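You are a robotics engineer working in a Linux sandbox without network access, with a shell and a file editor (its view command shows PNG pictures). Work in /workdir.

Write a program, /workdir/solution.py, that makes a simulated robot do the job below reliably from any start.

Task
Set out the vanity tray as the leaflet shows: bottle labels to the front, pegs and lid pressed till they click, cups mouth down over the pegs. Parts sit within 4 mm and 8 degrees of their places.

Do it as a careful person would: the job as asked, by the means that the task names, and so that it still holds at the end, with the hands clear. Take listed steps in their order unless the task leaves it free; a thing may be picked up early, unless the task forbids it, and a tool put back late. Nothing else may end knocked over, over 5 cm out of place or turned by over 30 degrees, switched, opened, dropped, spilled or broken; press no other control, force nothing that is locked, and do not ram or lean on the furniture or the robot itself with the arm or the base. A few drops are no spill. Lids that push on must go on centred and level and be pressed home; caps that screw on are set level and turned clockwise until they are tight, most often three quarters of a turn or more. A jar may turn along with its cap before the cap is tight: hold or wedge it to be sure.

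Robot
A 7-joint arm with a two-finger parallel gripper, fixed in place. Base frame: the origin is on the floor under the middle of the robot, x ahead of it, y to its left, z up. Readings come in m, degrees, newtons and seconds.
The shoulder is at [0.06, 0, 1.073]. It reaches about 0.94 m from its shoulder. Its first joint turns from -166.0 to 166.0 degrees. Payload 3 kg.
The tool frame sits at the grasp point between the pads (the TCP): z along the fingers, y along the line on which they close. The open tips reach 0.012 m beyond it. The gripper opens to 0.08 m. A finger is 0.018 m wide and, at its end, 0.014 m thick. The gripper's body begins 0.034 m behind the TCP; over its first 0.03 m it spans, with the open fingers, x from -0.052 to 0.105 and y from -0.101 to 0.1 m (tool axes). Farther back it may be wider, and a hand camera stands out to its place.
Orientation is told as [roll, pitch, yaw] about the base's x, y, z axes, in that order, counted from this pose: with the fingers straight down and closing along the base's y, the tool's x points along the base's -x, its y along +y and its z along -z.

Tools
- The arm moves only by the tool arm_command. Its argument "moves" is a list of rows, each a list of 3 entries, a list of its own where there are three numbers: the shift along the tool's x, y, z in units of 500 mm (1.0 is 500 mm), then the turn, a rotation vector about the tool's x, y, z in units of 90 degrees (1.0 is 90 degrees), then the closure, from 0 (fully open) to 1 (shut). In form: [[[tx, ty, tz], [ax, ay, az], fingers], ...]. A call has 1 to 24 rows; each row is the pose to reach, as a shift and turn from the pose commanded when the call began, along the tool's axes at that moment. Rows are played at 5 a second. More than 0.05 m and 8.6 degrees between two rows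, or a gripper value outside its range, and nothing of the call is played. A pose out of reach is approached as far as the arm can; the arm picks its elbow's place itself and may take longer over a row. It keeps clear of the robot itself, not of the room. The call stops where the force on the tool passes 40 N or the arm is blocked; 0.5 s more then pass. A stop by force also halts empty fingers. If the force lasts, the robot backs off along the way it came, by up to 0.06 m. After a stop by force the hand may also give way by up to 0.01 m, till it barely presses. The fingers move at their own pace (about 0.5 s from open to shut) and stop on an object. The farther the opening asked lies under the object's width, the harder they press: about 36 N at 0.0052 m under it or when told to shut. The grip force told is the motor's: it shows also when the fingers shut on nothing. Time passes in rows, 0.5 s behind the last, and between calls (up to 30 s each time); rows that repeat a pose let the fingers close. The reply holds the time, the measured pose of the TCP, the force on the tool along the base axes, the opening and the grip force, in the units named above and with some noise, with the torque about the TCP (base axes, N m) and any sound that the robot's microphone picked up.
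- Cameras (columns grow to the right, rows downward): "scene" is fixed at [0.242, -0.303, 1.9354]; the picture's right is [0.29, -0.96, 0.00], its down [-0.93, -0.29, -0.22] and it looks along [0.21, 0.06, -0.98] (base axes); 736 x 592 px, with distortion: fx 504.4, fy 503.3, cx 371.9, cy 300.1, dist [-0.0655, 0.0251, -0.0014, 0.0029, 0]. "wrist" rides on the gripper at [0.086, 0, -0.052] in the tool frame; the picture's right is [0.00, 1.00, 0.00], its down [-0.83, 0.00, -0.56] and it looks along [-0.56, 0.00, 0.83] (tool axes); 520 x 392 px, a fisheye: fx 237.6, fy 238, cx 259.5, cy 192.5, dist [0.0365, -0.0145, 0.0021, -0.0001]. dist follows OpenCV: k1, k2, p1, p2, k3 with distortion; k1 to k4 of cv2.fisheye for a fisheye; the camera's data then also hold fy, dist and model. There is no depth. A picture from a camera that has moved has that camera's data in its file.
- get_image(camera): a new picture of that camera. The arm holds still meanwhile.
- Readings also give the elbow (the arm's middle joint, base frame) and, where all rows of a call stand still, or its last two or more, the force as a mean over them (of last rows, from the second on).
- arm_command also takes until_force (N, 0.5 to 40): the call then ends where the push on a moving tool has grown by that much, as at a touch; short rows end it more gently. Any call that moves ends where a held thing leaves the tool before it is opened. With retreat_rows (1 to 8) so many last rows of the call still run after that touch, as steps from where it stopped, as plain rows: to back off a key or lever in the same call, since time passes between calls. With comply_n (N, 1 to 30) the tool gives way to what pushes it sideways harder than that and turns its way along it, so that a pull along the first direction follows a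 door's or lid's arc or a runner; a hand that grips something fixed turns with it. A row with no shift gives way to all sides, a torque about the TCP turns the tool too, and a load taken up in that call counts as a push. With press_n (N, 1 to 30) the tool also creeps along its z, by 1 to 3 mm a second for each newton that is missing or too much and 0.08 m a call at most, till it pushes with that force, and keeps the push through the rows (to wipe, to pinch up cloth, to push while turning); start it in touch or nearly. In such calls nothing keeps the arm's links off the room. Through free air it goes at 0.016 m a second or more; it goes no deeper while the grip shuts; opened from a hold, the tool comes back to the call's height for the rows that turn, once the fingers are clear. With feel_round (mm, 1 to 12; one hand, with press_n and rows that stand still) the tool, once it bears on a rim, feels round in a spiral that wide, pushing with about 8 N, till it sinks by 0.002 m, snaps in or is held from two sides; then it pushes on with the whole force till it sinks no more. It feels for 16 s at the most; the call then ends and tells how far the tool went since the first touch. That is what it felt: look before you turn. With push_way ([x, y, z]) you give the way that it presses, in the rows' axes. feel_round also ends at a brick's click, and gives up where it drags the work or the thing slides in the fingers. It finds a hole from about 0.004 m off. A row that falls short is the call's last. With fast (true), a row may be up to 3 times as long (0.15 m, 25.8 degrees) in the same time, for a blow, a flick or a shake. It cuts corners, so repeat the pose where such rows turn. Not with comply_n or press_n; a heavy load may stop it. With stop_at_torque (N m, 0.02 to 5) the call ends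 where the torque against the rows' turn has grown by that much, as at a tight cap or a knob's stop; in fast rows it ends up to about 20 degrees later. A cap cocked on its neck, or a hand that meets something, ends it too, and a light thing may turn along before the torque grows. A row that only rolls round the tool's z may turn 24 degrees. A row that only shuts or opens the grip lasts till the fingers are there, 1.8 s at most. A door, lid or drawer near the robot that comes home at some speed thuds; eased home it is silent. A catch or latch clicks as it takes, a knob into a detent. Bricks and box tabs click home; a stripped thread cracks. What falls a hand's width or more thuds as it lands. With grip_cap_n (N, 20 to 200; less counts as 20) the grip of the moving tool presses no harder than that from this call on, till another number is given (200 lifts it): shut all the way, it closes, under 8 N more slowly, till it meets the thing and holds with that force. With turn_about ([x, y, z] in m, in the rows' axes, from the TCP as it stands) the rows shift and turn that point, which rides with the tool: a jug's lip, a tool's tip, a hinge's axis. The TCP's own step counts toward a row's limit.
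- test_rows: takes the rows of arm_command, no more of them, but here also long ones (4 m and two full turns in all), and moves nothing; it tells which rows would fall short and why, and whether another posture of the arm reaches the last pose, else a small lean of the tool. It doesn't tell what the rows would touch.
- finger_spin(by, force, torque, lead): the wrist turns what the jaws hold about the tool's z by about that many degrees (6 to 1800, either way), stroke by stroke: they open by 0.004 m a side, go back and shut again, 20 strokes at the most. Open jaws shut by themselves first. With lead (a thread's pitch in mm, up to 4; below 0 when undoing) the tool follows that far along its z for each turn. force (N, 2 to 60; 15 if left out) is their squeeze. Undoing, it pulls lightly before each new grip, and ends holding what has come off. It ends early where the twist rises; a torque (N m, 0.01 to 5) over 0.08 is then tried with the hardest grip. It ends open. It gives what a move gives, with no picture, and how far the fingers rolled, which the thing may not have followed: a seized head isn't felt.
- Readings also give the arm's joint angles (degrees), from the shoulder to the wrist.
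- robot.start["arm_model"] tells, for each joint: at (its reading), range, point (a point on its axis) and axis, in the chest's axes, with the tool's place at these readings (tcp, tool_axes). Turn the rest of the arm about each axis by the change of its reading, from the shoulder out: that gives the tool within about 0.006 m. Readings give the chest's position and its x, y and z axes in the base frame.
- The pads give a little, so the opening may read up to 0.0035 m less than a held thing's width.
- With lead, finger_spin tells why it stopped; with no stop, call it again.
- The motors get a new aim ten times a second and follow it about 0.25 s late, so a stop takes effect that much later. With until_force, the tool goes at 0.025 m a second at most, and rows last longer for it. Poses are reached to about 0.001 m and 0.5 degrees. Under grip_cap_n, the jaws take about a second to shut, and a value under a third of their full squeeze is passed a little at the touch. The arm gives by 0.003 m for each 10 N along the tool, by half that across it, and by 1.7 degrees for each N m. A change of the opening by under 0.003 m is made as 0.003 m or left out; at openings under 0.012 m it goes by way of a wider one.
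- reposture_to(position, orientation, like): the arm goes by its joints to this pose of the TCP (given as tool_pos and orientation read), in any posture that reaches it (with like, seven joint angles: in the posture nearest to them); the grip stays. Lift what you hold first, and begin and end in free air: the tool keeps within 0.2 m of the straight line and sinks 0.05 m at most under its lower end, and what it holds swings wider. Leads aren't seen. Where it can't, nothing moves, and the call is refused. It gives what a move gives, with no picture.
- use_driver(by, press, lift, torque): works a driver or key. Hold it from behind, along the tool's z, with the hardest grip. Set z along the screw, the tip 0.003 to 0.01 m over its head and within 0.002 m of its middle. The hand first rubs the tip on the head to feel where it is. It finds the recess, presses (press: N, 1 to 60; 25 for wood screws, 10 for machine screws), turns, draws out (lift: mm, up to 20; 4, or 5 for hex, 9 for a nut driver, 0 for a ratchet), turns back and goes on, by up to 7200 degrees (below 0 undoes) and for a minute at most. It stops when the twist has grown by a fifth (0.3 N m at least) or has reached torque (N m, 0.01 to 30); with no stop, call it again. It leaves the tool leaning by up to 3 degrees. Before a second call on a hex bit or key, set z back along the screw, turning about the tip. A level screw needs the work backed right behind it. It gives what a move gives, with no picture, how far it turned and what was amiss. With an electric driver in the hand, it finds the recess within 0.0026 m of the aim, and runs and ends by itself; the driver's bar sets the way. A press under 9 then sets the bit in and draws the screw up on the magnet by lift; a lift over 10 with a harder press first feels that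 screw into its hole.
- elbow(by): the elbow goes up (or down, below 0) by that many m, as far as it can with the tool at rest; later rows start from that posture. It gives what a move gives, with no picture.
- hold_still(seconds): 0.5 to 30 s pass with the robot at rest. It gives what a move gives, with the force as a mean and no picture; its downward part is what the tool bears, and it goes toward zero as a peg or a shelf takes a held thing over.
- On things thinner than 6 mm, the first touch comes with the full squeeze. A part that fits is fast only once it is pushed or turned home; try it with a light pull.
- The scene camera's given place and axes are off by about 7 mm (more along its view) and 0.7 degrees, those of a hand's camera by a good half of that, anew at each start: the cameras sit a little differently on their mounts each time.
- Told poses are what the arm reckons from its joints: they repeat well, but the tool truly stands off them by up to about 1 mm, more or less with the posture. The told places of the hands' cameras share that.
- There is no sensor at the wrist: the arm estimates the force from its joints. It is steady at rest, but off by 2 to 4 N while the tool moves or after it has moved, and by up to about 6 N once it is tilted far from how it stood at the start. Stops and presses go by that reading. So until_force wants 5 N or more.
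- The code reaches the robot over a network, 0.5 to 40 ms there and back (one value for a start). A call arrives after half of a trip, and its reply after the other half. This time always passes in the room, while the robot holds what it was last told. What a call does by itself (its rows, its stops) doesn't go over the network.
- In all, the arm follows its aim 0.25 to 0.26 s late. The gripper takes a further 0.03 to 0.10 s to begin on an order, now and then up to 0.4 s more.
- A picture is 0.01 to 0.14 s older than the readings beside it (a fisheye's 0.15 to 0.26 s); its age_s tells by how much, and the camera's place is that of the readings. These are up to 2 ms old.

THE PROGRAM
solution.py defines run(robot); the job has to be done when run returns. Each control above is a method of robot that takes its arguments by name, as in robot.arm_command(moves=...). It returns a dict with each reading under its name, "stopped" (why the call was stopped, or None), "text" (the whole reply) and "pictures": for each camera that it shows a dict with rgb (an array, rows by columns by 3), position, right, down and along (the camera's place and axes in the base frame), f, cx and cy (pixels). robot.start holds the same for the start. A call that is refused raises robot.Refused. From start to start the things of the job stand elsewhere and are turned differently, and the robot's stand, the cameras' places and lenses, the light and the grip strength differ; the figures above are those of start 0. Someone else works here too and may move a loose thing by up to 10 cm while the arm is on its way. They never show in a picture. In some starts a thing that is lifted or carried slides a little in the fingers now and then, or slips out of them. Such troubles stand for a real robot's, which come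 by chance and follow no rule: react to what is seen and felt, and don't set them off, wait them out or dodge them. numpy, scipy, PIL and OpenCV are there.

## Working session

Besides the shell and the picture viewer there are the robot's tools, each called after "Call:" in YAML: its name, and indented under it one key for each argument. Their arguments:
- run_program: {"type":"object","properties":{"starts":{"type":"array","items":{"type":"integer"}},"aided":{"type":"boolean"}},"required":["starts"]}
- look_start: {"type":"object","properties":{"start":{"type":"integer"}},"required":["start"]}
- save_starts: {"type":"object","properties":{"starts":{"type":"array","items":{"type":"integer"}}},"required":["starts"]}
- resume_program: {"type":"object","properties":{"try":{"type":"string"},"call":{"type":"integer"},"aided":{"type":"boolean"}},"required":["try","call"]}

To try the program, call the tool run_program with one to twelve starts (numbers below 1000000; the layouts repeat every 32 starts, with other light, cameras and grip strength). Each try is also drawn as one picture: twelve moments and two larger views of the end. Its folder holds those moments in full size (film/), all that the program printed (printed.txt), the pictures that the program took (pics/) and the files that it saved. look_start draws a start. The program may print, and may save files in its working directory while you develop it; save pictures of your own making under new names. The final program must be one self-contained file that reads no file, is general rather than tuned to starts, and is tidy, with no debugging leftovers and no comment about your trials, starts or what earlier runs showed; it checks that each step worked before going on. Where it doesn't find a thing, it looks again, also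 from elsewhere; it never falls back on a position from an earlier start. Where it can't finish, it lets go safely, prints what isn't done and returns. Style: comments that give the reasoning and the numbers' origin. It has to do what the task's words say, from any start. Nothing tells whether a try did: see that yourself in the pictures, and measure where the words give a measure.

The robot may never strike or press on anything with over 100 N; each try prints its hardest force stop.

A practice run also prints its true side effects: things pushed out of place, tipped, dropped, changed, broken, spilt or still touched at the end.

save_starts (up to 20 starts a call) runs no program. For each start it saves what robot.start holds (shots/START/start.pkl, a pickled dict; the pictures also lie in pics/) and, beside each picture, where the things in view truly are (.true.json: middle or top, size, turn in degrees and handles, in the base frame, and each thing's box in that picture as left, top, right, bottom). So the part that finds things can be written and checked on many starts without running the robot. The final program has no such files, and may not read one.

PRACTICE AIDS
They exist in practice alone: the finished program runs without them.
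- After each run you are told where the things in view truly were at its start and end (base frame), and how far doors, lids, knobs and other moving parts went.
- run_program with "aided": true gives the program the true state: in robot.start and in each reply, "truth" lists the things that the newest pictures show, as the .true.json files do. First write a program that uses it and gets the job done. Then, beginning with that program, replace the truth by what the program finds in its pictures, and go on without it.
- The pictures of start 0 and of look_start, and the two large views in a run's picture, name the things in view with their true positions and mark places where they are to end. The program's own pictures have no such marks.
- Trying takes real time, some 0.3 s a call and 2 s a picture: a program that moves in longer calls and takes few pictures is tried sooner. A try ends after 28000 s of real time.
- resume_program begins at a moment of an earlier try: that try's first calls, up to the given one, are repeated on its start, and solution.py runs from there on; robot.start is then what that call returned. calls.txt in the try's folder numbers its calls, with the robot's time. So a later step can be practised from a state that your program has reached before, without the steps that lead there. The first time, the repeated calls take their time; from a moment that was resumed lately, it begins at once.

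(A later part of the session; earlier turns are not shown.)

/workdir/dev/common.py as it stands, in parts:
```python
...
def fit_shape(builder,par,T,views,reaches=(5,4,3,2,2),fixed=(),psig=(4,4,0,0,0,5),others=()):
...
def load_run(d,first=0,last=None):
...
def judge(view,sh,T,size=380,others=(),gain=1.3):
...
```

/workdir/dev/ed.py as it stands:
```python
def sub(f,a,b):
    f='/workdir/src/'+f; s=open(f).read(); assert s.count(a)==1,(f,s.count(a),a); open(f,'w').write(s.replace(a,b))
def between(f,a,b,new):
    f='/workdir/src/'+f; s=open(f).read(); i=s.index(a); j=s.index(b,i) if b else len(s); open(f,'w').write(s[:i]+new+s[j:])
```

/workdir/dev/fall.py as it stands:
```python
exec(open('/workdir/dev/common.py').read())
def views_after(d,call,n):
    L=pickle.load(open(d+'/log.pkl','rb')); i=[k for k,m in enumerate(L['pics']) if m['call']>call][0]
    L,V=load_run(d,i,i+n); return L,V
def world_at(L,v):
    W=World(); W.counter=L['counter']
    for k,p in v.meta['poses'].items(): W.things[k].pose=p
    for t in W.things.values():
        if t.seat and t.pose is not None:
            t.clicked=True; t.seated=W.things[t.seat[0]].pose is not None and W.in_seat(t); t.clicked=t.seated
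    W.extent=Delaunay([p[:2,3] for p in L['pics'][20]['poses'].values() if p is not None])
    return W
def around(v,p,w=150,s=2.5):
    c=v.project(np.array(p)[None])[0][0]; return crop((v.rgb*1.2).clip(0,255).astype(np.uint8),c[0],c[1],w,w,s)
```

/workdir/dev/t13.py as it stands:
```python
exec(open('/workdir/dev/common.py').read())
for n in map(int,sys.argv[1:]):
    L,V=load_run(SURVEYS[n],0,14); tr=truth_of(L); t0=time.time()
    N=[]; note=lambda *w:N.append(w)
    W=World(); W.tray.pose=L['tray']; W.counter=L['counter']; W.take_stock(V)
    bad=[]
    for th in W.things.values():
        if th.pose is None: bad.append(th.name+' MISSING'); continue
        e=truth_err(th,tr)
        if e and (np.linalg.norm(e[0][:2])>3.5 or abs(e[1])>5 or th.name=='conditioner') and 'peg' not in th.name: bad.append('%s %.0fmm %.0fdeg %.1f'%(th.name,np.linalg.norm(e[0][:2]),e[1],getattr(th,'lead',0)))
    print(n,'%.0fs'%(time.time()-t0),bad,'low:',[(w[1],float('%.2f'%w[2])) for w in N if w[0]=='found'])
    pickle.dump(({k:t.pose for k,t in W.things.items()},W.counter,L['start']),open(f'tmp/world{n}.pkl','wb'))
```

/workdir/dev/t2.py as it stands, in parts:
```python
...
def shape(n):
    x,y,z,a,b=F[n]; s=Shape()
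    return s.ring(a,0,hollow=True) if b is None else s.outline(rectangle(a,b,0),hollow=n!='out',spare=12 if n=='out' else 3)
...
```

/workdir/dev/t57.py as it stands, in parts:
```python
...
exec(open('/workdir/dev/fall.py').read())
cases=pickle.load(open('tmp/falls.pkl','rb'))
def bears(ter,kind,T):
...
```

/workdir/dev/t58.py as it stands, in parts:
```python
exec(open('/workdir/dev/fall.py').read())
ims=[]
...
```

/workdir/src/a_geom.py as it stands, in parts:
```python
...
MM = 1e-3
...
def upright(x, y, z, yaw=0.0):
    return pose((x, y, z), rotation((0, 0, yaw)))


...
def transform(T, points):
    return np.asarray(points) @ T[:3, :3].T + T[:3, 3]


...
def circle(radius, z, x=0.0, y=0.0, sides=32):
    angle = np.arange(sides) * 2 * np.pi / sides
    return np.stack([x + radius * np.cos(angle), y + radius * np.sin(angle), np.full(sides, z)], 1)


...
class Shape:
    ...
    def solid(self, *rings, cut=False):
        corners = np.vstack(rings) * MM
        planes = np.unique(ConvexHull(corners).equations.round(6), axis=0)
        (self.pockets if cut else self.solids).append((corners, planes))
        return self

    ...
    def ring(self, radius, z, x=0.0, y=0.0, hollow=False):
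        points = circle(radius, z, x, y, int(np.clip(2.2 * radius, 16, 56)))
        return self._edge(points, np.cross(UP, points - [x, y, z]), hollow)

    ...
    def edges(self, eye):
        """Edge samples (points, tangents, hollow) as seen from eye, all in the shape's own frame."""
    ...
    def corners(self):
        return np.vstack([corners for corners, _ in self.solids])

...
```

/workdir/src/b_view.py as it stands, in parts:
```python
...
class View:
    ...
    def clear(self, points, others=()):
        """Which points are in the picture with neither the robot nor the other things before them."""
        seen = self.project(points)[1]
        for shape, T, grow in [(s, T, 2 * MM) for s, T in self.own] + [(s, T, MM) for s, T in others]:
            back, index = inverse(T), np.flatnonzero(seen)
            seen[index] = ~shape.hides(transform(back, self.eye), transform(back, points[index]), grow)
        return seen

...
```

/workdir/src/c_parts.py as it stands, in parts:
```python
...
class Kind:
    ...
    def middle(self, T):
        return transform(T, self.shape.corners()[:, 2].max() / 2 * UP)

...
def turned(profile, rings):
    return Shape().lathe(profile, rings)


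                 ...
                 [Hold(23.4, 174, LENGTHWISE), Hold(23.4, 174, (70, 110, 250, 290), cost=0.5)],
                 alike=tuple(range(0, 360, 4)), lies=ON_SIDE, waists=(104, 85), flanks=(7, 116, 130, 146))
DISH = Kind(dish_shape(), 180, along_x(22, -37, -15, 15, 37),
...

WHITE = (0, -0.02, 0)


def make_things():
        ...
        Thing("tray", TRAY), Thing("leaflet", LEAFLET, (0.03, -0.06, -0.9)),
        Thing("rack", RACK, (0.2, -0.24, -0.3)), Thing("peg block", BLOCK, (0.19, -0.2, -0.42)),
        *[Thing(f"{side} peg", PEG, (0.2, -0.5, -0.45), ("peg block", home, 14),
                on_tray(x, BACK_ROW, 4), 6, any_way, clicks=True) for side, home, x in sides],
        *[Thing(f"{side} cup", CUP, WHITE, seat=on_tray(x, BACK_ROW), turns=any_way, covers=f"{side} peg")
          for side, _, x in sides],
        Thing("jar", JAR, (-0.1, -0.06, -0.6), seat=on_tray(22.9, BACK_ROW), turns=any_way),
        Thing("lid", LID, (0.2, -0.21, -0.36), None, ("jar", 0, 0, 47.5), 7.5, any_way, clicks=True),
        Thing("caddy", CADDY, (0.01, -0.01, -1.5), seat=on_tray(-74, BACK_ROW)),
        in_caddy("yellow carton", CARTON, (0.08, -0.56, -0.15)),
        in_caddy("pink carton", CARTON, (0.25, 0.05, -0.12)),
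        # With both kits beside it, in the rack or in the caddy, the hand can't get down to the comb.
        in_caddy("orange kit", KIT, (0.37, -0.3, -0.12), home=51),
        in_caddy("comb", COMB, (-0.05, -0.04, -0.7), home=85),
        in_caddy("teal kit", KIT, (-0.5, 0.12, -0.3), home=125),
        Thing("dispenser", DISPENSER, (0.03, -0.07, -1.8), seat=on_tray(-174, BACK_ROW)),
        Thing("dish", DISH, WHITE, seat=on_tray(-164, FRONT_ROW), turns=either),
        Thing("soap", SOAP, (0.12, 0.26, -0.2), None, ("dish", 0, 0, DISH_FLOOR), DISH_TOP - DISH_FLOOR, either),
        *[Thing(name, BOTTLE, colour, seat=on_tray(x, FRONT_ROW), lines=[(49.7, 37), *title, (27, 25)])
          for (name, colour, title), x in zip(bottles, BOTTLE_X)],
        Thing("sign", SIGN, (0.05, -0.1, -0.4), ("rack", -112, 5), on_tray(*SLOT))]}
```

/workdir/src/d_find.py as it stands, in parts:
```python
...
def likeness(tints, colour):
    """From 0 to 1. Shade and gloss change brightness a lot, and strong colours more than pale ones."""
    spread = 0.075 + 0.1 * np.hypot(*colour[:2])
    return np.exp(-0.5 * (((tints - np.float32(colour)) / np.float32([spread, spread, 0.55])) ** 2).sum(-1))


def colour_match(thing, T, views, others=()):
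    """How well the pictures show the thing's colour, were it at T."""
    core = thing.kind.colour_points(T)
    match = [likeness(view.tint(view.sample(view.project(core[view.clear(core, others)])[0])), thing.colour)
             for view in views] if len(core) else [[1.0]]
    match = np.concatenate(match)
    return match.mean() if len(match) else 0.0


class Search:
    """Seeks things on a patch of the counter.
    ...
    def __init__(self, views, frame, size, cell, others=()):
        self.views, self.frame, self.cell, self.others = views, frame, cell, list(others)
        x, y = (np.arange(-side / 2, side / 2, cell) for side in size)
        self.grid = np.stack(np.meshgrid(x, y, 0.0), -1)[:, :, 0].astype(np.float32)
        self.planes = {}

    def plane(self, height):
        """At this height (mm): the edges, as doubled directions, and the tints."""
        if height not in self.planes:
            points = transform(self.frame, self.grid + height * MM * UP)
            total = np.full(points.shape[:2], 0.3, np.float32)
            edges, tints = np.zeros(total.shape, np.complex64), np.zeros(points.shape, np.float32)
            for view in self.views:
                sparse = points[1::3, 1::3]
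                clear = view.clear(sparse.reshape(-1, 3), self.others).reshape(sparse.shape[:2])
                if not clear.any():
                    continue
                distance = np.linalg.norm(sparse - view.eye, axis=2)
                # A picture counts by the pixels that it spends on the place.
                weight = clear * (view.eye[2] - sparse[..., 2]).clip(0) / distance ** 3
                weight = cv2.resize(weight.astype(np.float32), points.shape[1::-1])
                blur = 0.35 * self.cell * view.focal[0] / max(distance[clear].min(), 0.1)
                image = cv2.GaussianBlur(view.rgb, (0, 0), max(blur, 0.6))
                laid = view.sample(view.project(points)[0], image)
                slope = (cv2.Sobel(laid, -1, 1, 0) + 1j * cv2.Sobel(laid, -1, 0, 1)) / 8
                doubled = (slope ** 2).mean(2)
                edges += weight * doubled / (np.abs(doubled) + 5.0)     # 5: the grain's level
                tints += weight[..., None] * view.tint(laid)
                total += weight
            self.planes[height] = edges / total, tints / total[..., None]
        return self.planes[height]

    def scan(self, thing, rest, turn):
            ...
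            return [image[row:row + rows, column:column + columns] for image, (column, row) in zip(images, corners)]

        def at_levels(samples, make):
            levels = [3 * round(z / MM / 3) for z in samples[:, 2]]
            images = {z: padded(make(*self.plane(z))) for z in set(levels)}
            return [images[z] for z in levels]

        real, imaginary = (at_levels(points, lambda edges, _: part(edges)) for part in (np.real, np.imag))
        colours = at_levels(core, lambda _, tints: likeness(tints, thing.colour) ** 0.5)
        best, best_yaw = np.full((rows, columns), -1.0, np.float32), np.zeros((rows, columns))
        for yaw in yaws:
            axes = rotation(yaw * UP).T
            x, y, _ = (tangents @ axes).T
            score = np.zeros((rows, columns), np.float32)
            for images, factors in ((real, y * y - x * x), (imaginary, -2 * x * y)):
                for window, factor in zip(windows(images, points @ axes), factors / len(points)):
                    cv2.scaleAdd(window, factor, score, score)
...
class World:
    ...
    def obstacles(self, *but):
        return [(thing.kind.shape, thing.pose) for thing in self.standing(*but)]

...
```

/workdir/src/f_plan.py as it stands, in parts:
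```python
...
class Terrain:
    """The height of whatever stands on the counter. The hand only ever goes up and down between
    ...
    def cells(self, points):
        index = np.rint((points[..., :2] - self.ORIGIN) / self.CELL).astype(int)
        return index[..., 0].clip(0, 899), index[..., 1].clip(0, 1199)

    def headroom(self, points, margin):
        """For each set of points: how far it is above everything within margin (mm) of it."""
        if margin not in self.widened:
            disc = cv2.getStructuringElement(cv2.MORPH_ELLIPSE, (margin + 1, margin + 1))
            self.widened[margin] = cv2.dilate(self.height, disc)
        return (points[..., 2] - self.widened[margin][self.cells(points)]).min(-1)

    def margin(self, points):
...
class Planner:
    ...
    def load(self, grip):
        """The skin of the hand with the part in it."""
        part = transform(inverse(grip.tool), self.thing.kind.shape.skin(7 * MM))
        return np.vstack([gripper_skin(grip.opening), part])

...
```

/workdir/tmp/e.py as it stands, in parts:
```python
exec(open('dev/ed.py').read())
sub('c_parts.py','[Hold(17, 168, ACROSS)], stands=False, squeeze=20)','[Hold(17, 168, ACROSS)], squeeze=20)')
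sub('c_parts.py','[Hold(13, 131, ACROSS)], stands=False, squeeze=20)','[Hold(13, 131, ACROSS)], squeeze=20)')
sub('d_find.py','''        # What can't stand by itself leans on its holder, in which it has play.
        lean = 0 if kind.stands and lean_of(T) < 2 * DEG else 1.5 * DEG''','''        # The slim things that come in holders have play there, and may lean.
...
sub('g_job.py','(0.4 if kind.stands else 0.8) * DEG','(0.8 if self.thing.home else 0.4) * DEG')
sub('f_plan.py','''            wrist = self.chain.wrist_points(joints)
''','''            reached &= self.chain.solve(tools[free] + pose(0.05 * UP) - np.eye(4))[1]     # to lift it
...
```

View /tmp/a.png

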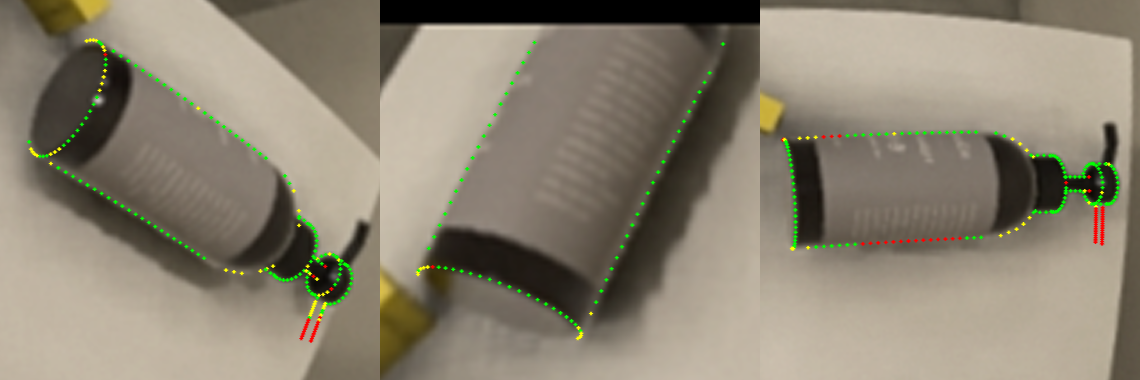

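```bash
cd /workdir; cat > /tmp/e3.py <<'EOF'
exec(open('dev/ed.py').read())
sub('d_find.py','''    spread = 0.075 + 0.1 * np.hypot(*colour[:2])
    return np.exp(-0.5 * (((tints - np.float32(colour)) / np.float32([spread, spread, 0.55])) ** 2).sum(-1))
''','''    spread = 0.075 + 0.1 * np.hypot(*colour[:2])
    apart = np.maximum(tints, np.float32([-1, -1, BLACK[2]])) - np.float32(colour)
    return np.exp(-0.5 * ((apart / np.float32([spread, spread, 0.55])) ** 2).sum(-1))
''')
sub('c_parts.py','WHITE = (0, -0.02, 0)\n','WHITE, BLACK = (0, -0.02, 0), (0.02, -0.04, -1.4)\n')
sub('c_parts.py','CADDY, (0.01, -0.01, -1.5),','CADDY, BLACK,')
sub('c_parts.py','DISPENSER, (0.03, -0.07, -1.8),','DISPENSER, BLACK,')
sub('c_parts.py','flanks=(7, 116, 130, 146)','flanks=(5, 132, 146, 184)')
sub('d_find.py','''        self.planes = {}
''','''        self.planes = {}
        terrain = Terrain(self.others, frame[2, 3])
        high, low = (terrain.surface(margin)[terrain.cells(transform(frame, self.grid))] for margin in (6, -6))
        self.brinks = np.where(high - low > 4 * MM, high - frame[2, 3], -np.inf)    # the heights of known edges
''')
sub('d_find.py','''            self.planes[height] = edges / total, tints / total[..., None]
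''','''            edges[self.brinks > (height - 15) * MM] = 0
            self.planes[height] = edges / total, tints / total[..., None]
''')
sub('f_plan.py','''    def headroom(self, points, margin):
        """For each set of points: how far it is above everything within margin (mm) of it."""
        if margin not in self.widened:
            disc = cv2.getStructuringElement(cv2.MORPH_ELLIPSE, (margin + 1, margin + 1))
            self.widened[margin] = cv2.dilate(self.height, disc)
        return (points[..., 2] - self.widened[margin][self.cells(points)]).min(-1)
''','''    def surface(self, margin):
        """The heights, with everything wider by margin (mm) on all sides."""
        if margin not in self.widened:
            disc = cv2.getStructuringElement(cv2.MORPH_ELLIPSE, (abs(margin) + 1,) * 2)
            self.widened[margin] = (cv2.dilate if margin > 0 else cv2.erode)(self.height, disc)
        return self.widened[margin]

    def headroom(self, points, margin):
        """For each set of points: how far it is above everything within margin (mm) of it."""
        return (points[..., 2] - self.surface(margin)[self.cells(points)]).min(-1)

    def bears(self, kind, T):
        """Whether a thing can rest at T: it sinks into nothing, and is propped on all sides of its middle."""
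        skin = transform(T, kind.shape.skin(7 * MM))
        feet = skin[self.headroom(skin[:, None], 6) < 6 * MM] - kind.middle(T)
        return self.headroom(skin, -6) > -6 * MM and (feet @ circle(1, 0, sides=8).T > -4 * MM).any(0).all()
''')
EOF
python /tmp/e3.py; python dev/t57.py 29 39 28 15 2>&1 | grep -v '   ok'
```

```text
comb 0 20 12 0.2s 0.0s
   all 0.27/232/0 0.26/98/0 0.25/209/0 0.22/153/0 0.22/122/0 0.21/198/0 0.21/158/0 0.21/137/0 0.21/194/0 0.20/332/0
comb 1 40 31 0.5s 0.0s
   all 0.51/127/90 0.50/135/90 0.46/144/90 0.45/124/90 0.45/123/90 0.45/126/90 0.36/29/90 0.35/21/90 0.34/133/90 0.34/24/90
comb 2 120 11 1.3s 0.0s
   all 0.60/132/90 0.59/131/90 0.45/141/90 0.45/120/90 0.45/125/90 0.44/135/90 0.44/122/90 0.44/119/90 0.44/123/90 0.43/121/90
comb 3 1280 215 11.9s 0.1s
   all 0.58/129/95 0.57/127/85 0.56/124/99 0.55/125/81 0.55/134/85 0.55/129/81 0.54/132/99 0.53/134/95 0.49/121/104 0.49/126/76
sign 0 0 0 0.0s 0.0s
   all 
sign 1 20 8 0.2s 0.0s
   all 0.25/14/90 0.19/175/90 0.19/95/90 0.18/162/90 0.18/32/90 0.18/100/90 0.17/75/90 0.16/62/90 0.16/29/90 0.15/174/90
sign 2 40 4 0.3s 0.0s
   all 0.24/6/90 0.22/11/90 0.21/9/90 0.19/91/90 0.18/172/90 0.18/92/90 0.18/97/90 0.18/172/90 0.18/31/90 0.18/77/90
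sign 3 320 43 2.4s 0.0s
   all 0.26/9/81 0.26/74/107 0.25/74/73 0.25/9/99 0.24/127/81 0.23/74/63 0.23/124/73 0.23/73/117 0.23/74/81 0.22/16/73
orange kit 0 20 8 0.1s 0.0s
   all 0.21/61/0 0.18/276/0 0.13/46/0 0.12/35/0 0.10/62/0 0.10/83/0 0.09/48/0 0.09/294/0 0.08/51/0 0.08/25/0
orange kit 1 40 1 0.8s 0.0s
   all 0.07/79/90 0.07/66/90 0.07/69/90 0.06/100/90 0.06/72/90 0.06/74/90 0.06/117/90 0.05/76/90 0.05/70/90 0.05/95/90
orange kit 2 120 14 1.4s 0.0s
   all 0.21/63/0 0.20/67/0 0.18/72/0 0.17/43/0 0.17/267/0 0.16/316/0 0.16/280/0 0.16/50/90 0.16/47/90 0.16/265/0
orange kit 3 1385 101 20.4s 0.0s
   all 0.57/11/68 0.54/5/64 0.50/31/75 0.49/1/60 0.48/25/72 0.47/44/79 0.46/34/79 0.44/29/79 0.44/11/112 0.43/5/116
conditioner 0 20 6 0.1s 0.0s
   all 0.55/20/0 0.32/161/0 0.29/230/0 0.29/146/0 0.28/232/0 0.27/136/0 0.26/141/0 0.22/101/0 0.21/245/0 0.20/123/0
conditioner 1 20 11 0.2s 0.0s
   all 0.41/68/90 0.41/257/90 0.40/81/90 0.38/256/90 0.38/78/90 0.34/68/90 0.33/68/90 0.31/124/90 0.31/223/90 0.31/234/90
conditioner 2 80 22 0.4s 0.0s
   all 0.59/3/0 0.58/9/0 0.42/54/90 0.41/252/90 0.41/247/90 0.41/62/90 0.40/65/90 0.39/77/90 0.38/251/90 0.38/65/90
conditioner 3 320 57 1.4s 0.0s
   all 0.42/248/98 0.41/255/98 0.41/66/98 0.39/246/107 0.39/55/98 0.39/254/107 0.38/50/107 0.37/65/98 0.37/254/98 0.37/76/98
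```

```bash
cd /workdir; cat > dev/t59.py <<'EOF'
import sys; args=sys.argv[1:]
exec(open('/workdir/dev/fall.py').read())
cases=pickle.load(open('tmp/falls.pkl','rb')); rows=[]
for i,h in zip(map(int,args[::2]),map(int,args[1::2])):
    d,c,n,k,tr=cases[i]; L,V=views_after(d,c,k); W=world_at(L,V[0]); th=W.things[n]; kind=th.kind; last=th.pose
    size = np.linalg.norm(kind.shape.corners()[:, :2], axis=1).max()
    patch = (0.28 + max(2 * size, kind.shape.corners()[:, 2].max()),) * 2
    S = Search(V, upright(*kind.middle(last)[:2], W.counter), patch,np.clip(size / 25, 2.5 * MM, 5 * MM), W.obstacles(th))
    e,t=S.plane(h)
    rgb=np.exp(t[...,2:])*(1+np.stack([t[...,0],0*t[...,0],t[...,1]],-1))*200
    g=lambda a:np.repeat(a[...,None],3,2)*255
    rows.append(np.hstack([cv2.resize(x.clip(0,255).astype(np.uint8),(440,440)) for x in (rgb,g(abs(e)),g(likeness(t,th.colour)))]))
cv2.imwrite('/tmp/a.png',np.vstack(rows)[...,::-1])
EOF
python dev/t59.py 29 30 39 15 4 15
```

```text
(no output)
```

View /tmp/a.png

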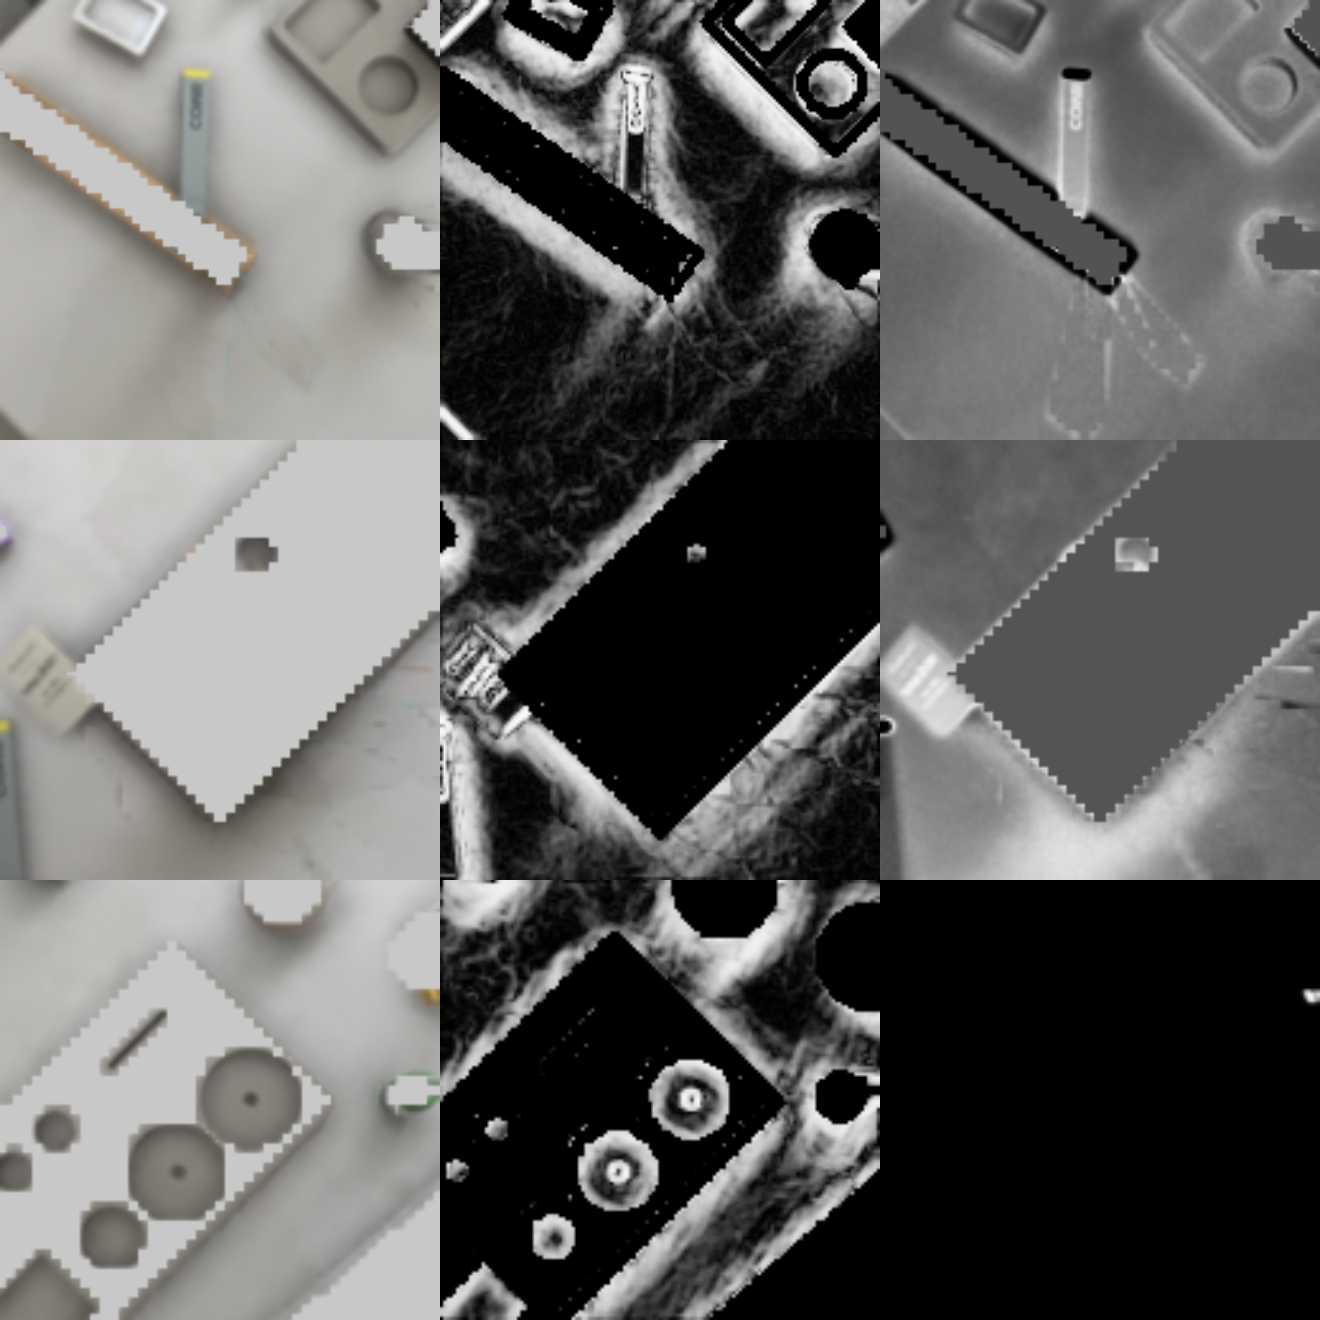

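```bash
cd /workdir; python dev/t13.py 0 1 2 3 4 5 > /tmp/base_a.txt 2>&1 & 
cd /workdir; python dev/t13.py 6 7 8 9 10 11 > /tmp/base_b.txt 2>&1; wait; cat /tmp/base_a.txt /tmp/base_b.txt
cat > /tmp/e4.py <<'EOF'
exec(open('dev/ed.py').read())
sub('d_find.py','''                edges += weight * doubled / (np.abs(doubled) + 5.0)     # 5: the grain's level
''','''                # Shadows make broad slopes, edges narrow ones; the grain's are up to about 1.5.
                sharp = cv2.morphologyEx(np.sqrt(np.abs(doubled)), cv2.MORPH_TOPHAT, np.ones((5, 5))) ** 2
                edges += weight * doubled / (np.abs(doubled) + 1e-6) * sharp / (sharp + 1.5 ** 2)
''')
EOF
python /tmp/e4.py; python dev/t57.py 29 39 28 15 2>&1 | grep -v '   ok'; python dev/t59.py 29 30 39 15 4 15
```

```text
0 28s ['conditioner 2mm -170deg 0.0', 'body lotion 2mm -9deg 0.0'] low: []
1 29s ['conditioner 2mm 122deg 0.0', 'body lotion 1mm -9deg 0.0'] low: []
2 29s ['conditioner 1mm 178deg 0.0', 'body lotion 1mm -5deg 0.0'] low: []
3 29s ['conditioner 1mm -31deg 0.0', 'shower gel 0mm 12deg 0.0'] low: [('dispenser', 0.27)]
4 29s ['conditioner 1mm 75deg 0.0', 'shower gel 1mm 7deg 0.0'] low: []
5 31s ['conditioner 1mm -107deg 0.0'] low: []
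6 29s ['conditioner 1mm -10deg 0.0', 'body lotion 1mm 16deg 0.0'] low: []
7 30s ['conditioner 1mm 42deg 0.0'] low: []
8 28s ['conditioner 1mm 102deg 0.0', 'body lotion 1mm -8deg 0.0'] low: []
9 30s ['dispenser 1mm -5deg 0.0', 'shampoo 1mm -10deg 0.0', 'conditioner 1mm 42deg 0.0'] low: [('jar', 0.29)]
10 30s ['conditioner 1mm -167deg 0.0'] low: []
11 30s ['conditioner 1mm 56deg 0.0', 'shower gel 2mm 15deg 0.0', 'body lotion 2mm 8deg 0.0'] low: []
comb 0 20 14 0.2s 0.0s
   all 0.23/209/0 0.23/99/0 0.22/219/0 0.20/145/0 0.20/198/0 0.18/131/0 0.18/212/0 0.18/177/0 0.17/110/0 0.17/49/0
comb 1 40 27 0.5s 0.0s
   all 0.30/128/90 0.26/24/90 0.26/19/90 0.25/21/90 0.24/24/90 0.22/35/90 0.22/25/90 0.20/23/90 0.19/30/90 0.18/26/90
comb 2 120 24 1.4s 0.0s
   all 0.48/133/90 0.43/129/90 0.28/5/90 0.28/77/90 0.27/10/90 0.27/15/90 0.25/213/0 0.25/20/90 0.25/197/0 0.25/219/0
comb 3 1280 299 13.2s 0.1s
   all 0.42/127/95 0.41/127/85 0.40/124/99 0.39/124/81 0.37/139/81 0.37/130/81 0.37/4/109 0.37/14/104 0.37/138/99 0.37/13/76
sign 0 0 0 0.0s 0.0s
   all 
sign 1 20 13 0.2s 0.0s
   all 0.19/14/90 0.14/91/90 0.14/69/90 0.13/83/90 0.12/273/90 0.12/78/90 0.12/121/90 0.11/25/90 0.11/40/90 0.11/306/90
sign 2 40 1 0.4s 0.0s
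   all 0.21/6/90 0.20/9/90 0.14/83/90 0.14/83/90 0.13/27/90 0.13/88/90 0.13/89/90 0.13/68/90 0.13/28/90 0.13/66/90
sign 3 320 35 2.3s 0.0s
   all 0.22/21/63 0.21/16/73 0.21/7/63 0.21/9/81 0.21/9/99 0.20/16/107 0.20/21/117 0.20/10/81 0.20/6/117 0.19/10/99
orange kit 0 20 5 0.1s 0.0s
   all 0.16/61/0 0.16/276/0 0.15/43/0 0.12/35/0 0.10/64/0 0.10/45/0 0.09/51/0 0.08/83/0 0.08/294/0 0.08/43/0
orange kit 1 32 0 0.8s 0.0s
   all 0.03/80/90 0.03/69/90 0.03/66/90 0.02/74/90 0.02/100/90 0.02/117/90 0.02/72/90 0.02/72/90 0.02/97/90 0.02/65/90
orange kit 2 120 13 1.5s 0.0s
   all 0.16/72/0 0.16/316/0 0.16/43/0 0.16/64/0 0.15/280/0 0.15/265/0 0.15/68/0 0.15/276/0 0.15/267/0 0.13/52/0
orange kit 3 1174 118 20.8s 0.0s
   all 0.50/10/68 0.48/5/64 0.45/38/75 0.44/1/60 0.43/25/72 0.40/44/79 0.40/34/79 0.39/28/79 0.39/11/112 0.38/5/116
conditioner 0 20 6 0.1s 0.0s
   all 0.55/20/0 0.31/161/0 0.28/146/0 0.27/136/0 0.26/141/0 0.20/232/0 0.20/101/0 0.20/231/0 0.20/123/0 0.19/245/0
conditioner 1 20 12 0.2s 0.0s
   all 0.30/83/90 0.29/255/90 0.26/257/90 0.26/68/90 0.23/74/90 0.23/233/90 0.22/61/90 0.20/227/90 0.19/83/90 0.18/70/90
conditioner 2 80 22 0.4s 0.0s
   all 0.58/3/0 0.57/9/0 0.36/158/0 0.33/233/90 0.33/155/0 0.33/142/0 0.31/82/90 0.30/90/90 0.30/135/0 0.30/140/0
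conditioner 3 320 58 1.4s 0.0s
   all 0.31/104/107 0.30/232/107 0.29/78/107 0.29/90/98 0.28/254/98 0.28/84/98 0.27/246/98 0.27/247/98 0.27/244/107 0.27/251/107
```

```bash
cd /workdir; cat > /tmp/e5.py <<'EOF'
exec(open('dev/ed.py').read())
sub('d_find.py','''def colour_match(''','''def hue_match(tints, colour):
    """From 0 to 1. It keeps what is merely grey, like the tray or a shadow, from passing for a pale colour."""
    hue = np.subtract(colour, WHITE)[:2]
    if np.linalg.norm(hue) < 0.055:
        return 1
    return np.clip(2 * (tints[..., :2] - WHITE[:2]) @ hue / (hue @ hue), 0.2, 1)


def colour_match(''')
sub('d_find.py','likeness(tints, thing.colour) ** 0.5)','likeness(tints, thing.colour) ** 0.5 * hue_match(tints, thing.colour))')
sub('c_parts.py','COMB, (-0.05, -0.04, -0.7)','COMB, (-0.06, -0.03, -0.6)')
EOF
python /tmp/e5.py; python dev/t57.py 29 39 2>&1 | grep -v '   ok' > /tmp/o1.txt; python dev/t13.py 0 1 2 3 4 5 > /tmp/new_a.txt 2>&1 & 
cd /workdir; python dev/t13.py 6 7 8 9 10 11 > /tmp/new_b.txt 2>&1; wait; cat /tmp/o1.txt /tmp/new_a.txt /tmp/new_b.txt
```

```text
comb 0 20 12 0.2s 0.0s
   all 0.13/98/0 0.13/49/0 0.13/95/0 0.11/49/0 0.11/104/0 0.09/53/0 0.08/57/0 0.08/64/0 0.08/68/0 0.06/163/0
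comb 1 40 28 0.4s 0.0s
   all 0.27/19/90 0.27/21/90 0.26/24/90 0.21/30/90 0.19/26/90 0.11/61/90 0.09/88/90 0.08/68/90 0.08/86/90 0.07/89/90
comb 2 120 16 1.1s 0.0s
   all 0.30/5/90 0.29/10/90 0.29/15/90 0.26/16/90 0.26/19/90 0.26/22/90 0.23/24/90 0.22/7/90 0.18/25/90 0.18/24/90
comb 3 1280 202 10.4s 0.0s
   all 0.40/4/109 0.40/13/76 0.39/14/104 0.39/3/71 0.39/8/99 0.38/3/95 0.38/2/85 0.37/8/81 0.35/9/66 0.35/10/114
sign 0 0 0 0.0s 0.0s
   all 
sign 1 20 10 0.1s 0.0s
   all 0.19/14/90 0.11/29/90 0.09/29/90 0.09/40/90 0.07/48/90 0.07/40/90 0.07/67/90 0.07/75/90 0.06/241/90 0.05/230/90
sign 2 40 6 0.3s 0.0s
   all 0.21/6/90 0.20/9/90 0.12/31/90 0.11/26/90 0.09/26/90 0.09/37/90 0.09/44/90 0.09/25/90 0.08/44/90 0.08/38/90
sign 3 320 39 1.9s 0.0s
   all 0.22/21/63 0.21/16/73 0.21/7/63 0.21/9/81 0.20/9/99 0.20/10/81 0.20/21/117 0.20/6/117 0.20/15/107 0.19/27/53
0 24s ['conditioner 2mm -170deg 0.0', 'body lotion 2mm -9deg 0.0'] low: []
1 24s ['conditioner 2mm 122deg 0.0', 'body lotion 1mm -9deg 0.0'] low: [('leaflet', 0.29)]
2 23s ['conditioner 1mm 178deg 0.0', 'body lotion 1mm -5deg 0.0'] low: []
3 24s ['conditioner 1mm -31deg 0.0', 'shower gel 0mm 12deg 0.0'] low: [('dispenser', 0.27)]
4 26s ['conditioner 1mm 75deg 0.0', 'shower gel 1mm 7deg 0.0'] low: []
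5 25s ['conditioner 1mm -107deg 0.0'] low: []
6 24s ['conditioner 1mm -10deg 0.0', 'body lotion 1mm 16deg 0.0'] low: []
7 25s ['conditioner 1mm 42deg 0.0'] low: []
8 24s ['conditioner 1mm 102deg 0.0', 'body lotion 1mm -8deg 0.0'] low: []
9 24s ['dispenser 1mm -5deg 0.0', 'shampoo 1mm -10deg 0.0', 'conditioner 1mm 42deg 0.0'] low: [('jar', 0.29)]
10 25s ['conditioner 1mm -167deg 0.0'] low: []
11 25s ['conditioner 1mm 56deg 0.0', 'shower gel 2mm 15deg 0.0', 'body lotion 2mm 8deg 0.0'] low: []
```

```bash
cd /workdir; cat > dev/t60.py <<'EOF'
exec(open('/workdir/dev/fall.py').read())
def jar(ri=21.5,rp=17.5,zp=45):
    s=turned([(24,0),(24,55)],[(24,0),(23.9,55)]).ring(ri,55,hollow=True).ring(rp,zp)
    return s.solid(circle(ri+.3,zp-.1,sides=20),circle(ri+.3,60,sides=20),cut=True)
ims=[]
for d in ('030_start19','030_start20','030_start21','026_start3'):
    L=pickle.load(open('runs/'+d+'/log.pkl','rb')); idx=[i for i,m in enumerate(L['pics']) if m['holding']=='jar']
    L,V=load_run('runs/'+d,0,idx[0]+1); T=V[-1].meta['poses']['jar']; W=world_at(L,V[-2]); oth=W.obstacles(W.things['jar'])
    vs=[v for v in V[:-1] if np.linalg.norm(v.eye-T[:3,3])<0.4 and v.clear(transform(T,[[0,0,.055]]),oth)[0]]
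    par,T2=fit_shape(jar,dict(ri=21.5,rp=17.5,zp=45),T,vs,reaches=(3,3,2,2,2),others=oth,psig=(2,2,0.2,0,0,0))
    ims.append(np.vstack([judge(v,jar(**par),T2,380,oth,1.3) for v in V[-3:-1]]))
cv2.imwrite('/tmp/a.png',np.hstack(ims)[...,::-1])
EOF
python dev/t60.py
```

```text
  pos [ 0.8269 -0.0673  0.7401] -45.1 ri=21.5(0.1) rp=17.8(0.1) zp=45.1(0.2) support 0.55
  pos [ 0.7464 -0.1562  0.7391] -45.1 ri=21.3(0.1) rp=18.0(0.2) zp=45.4(0.3) support 0.59
  pos [0.6255 0.042  0.7404] -45.0 ri=20.8(0.1) rp=17.7(0.1) zp=45.1(0.2) support 0.60
  pos [ 0.3522 -0.2207  0.7395] -90.0 ri=23.5(0.1) rp=17.9(0.1) zp=46.6(0.3) support 0.54
```

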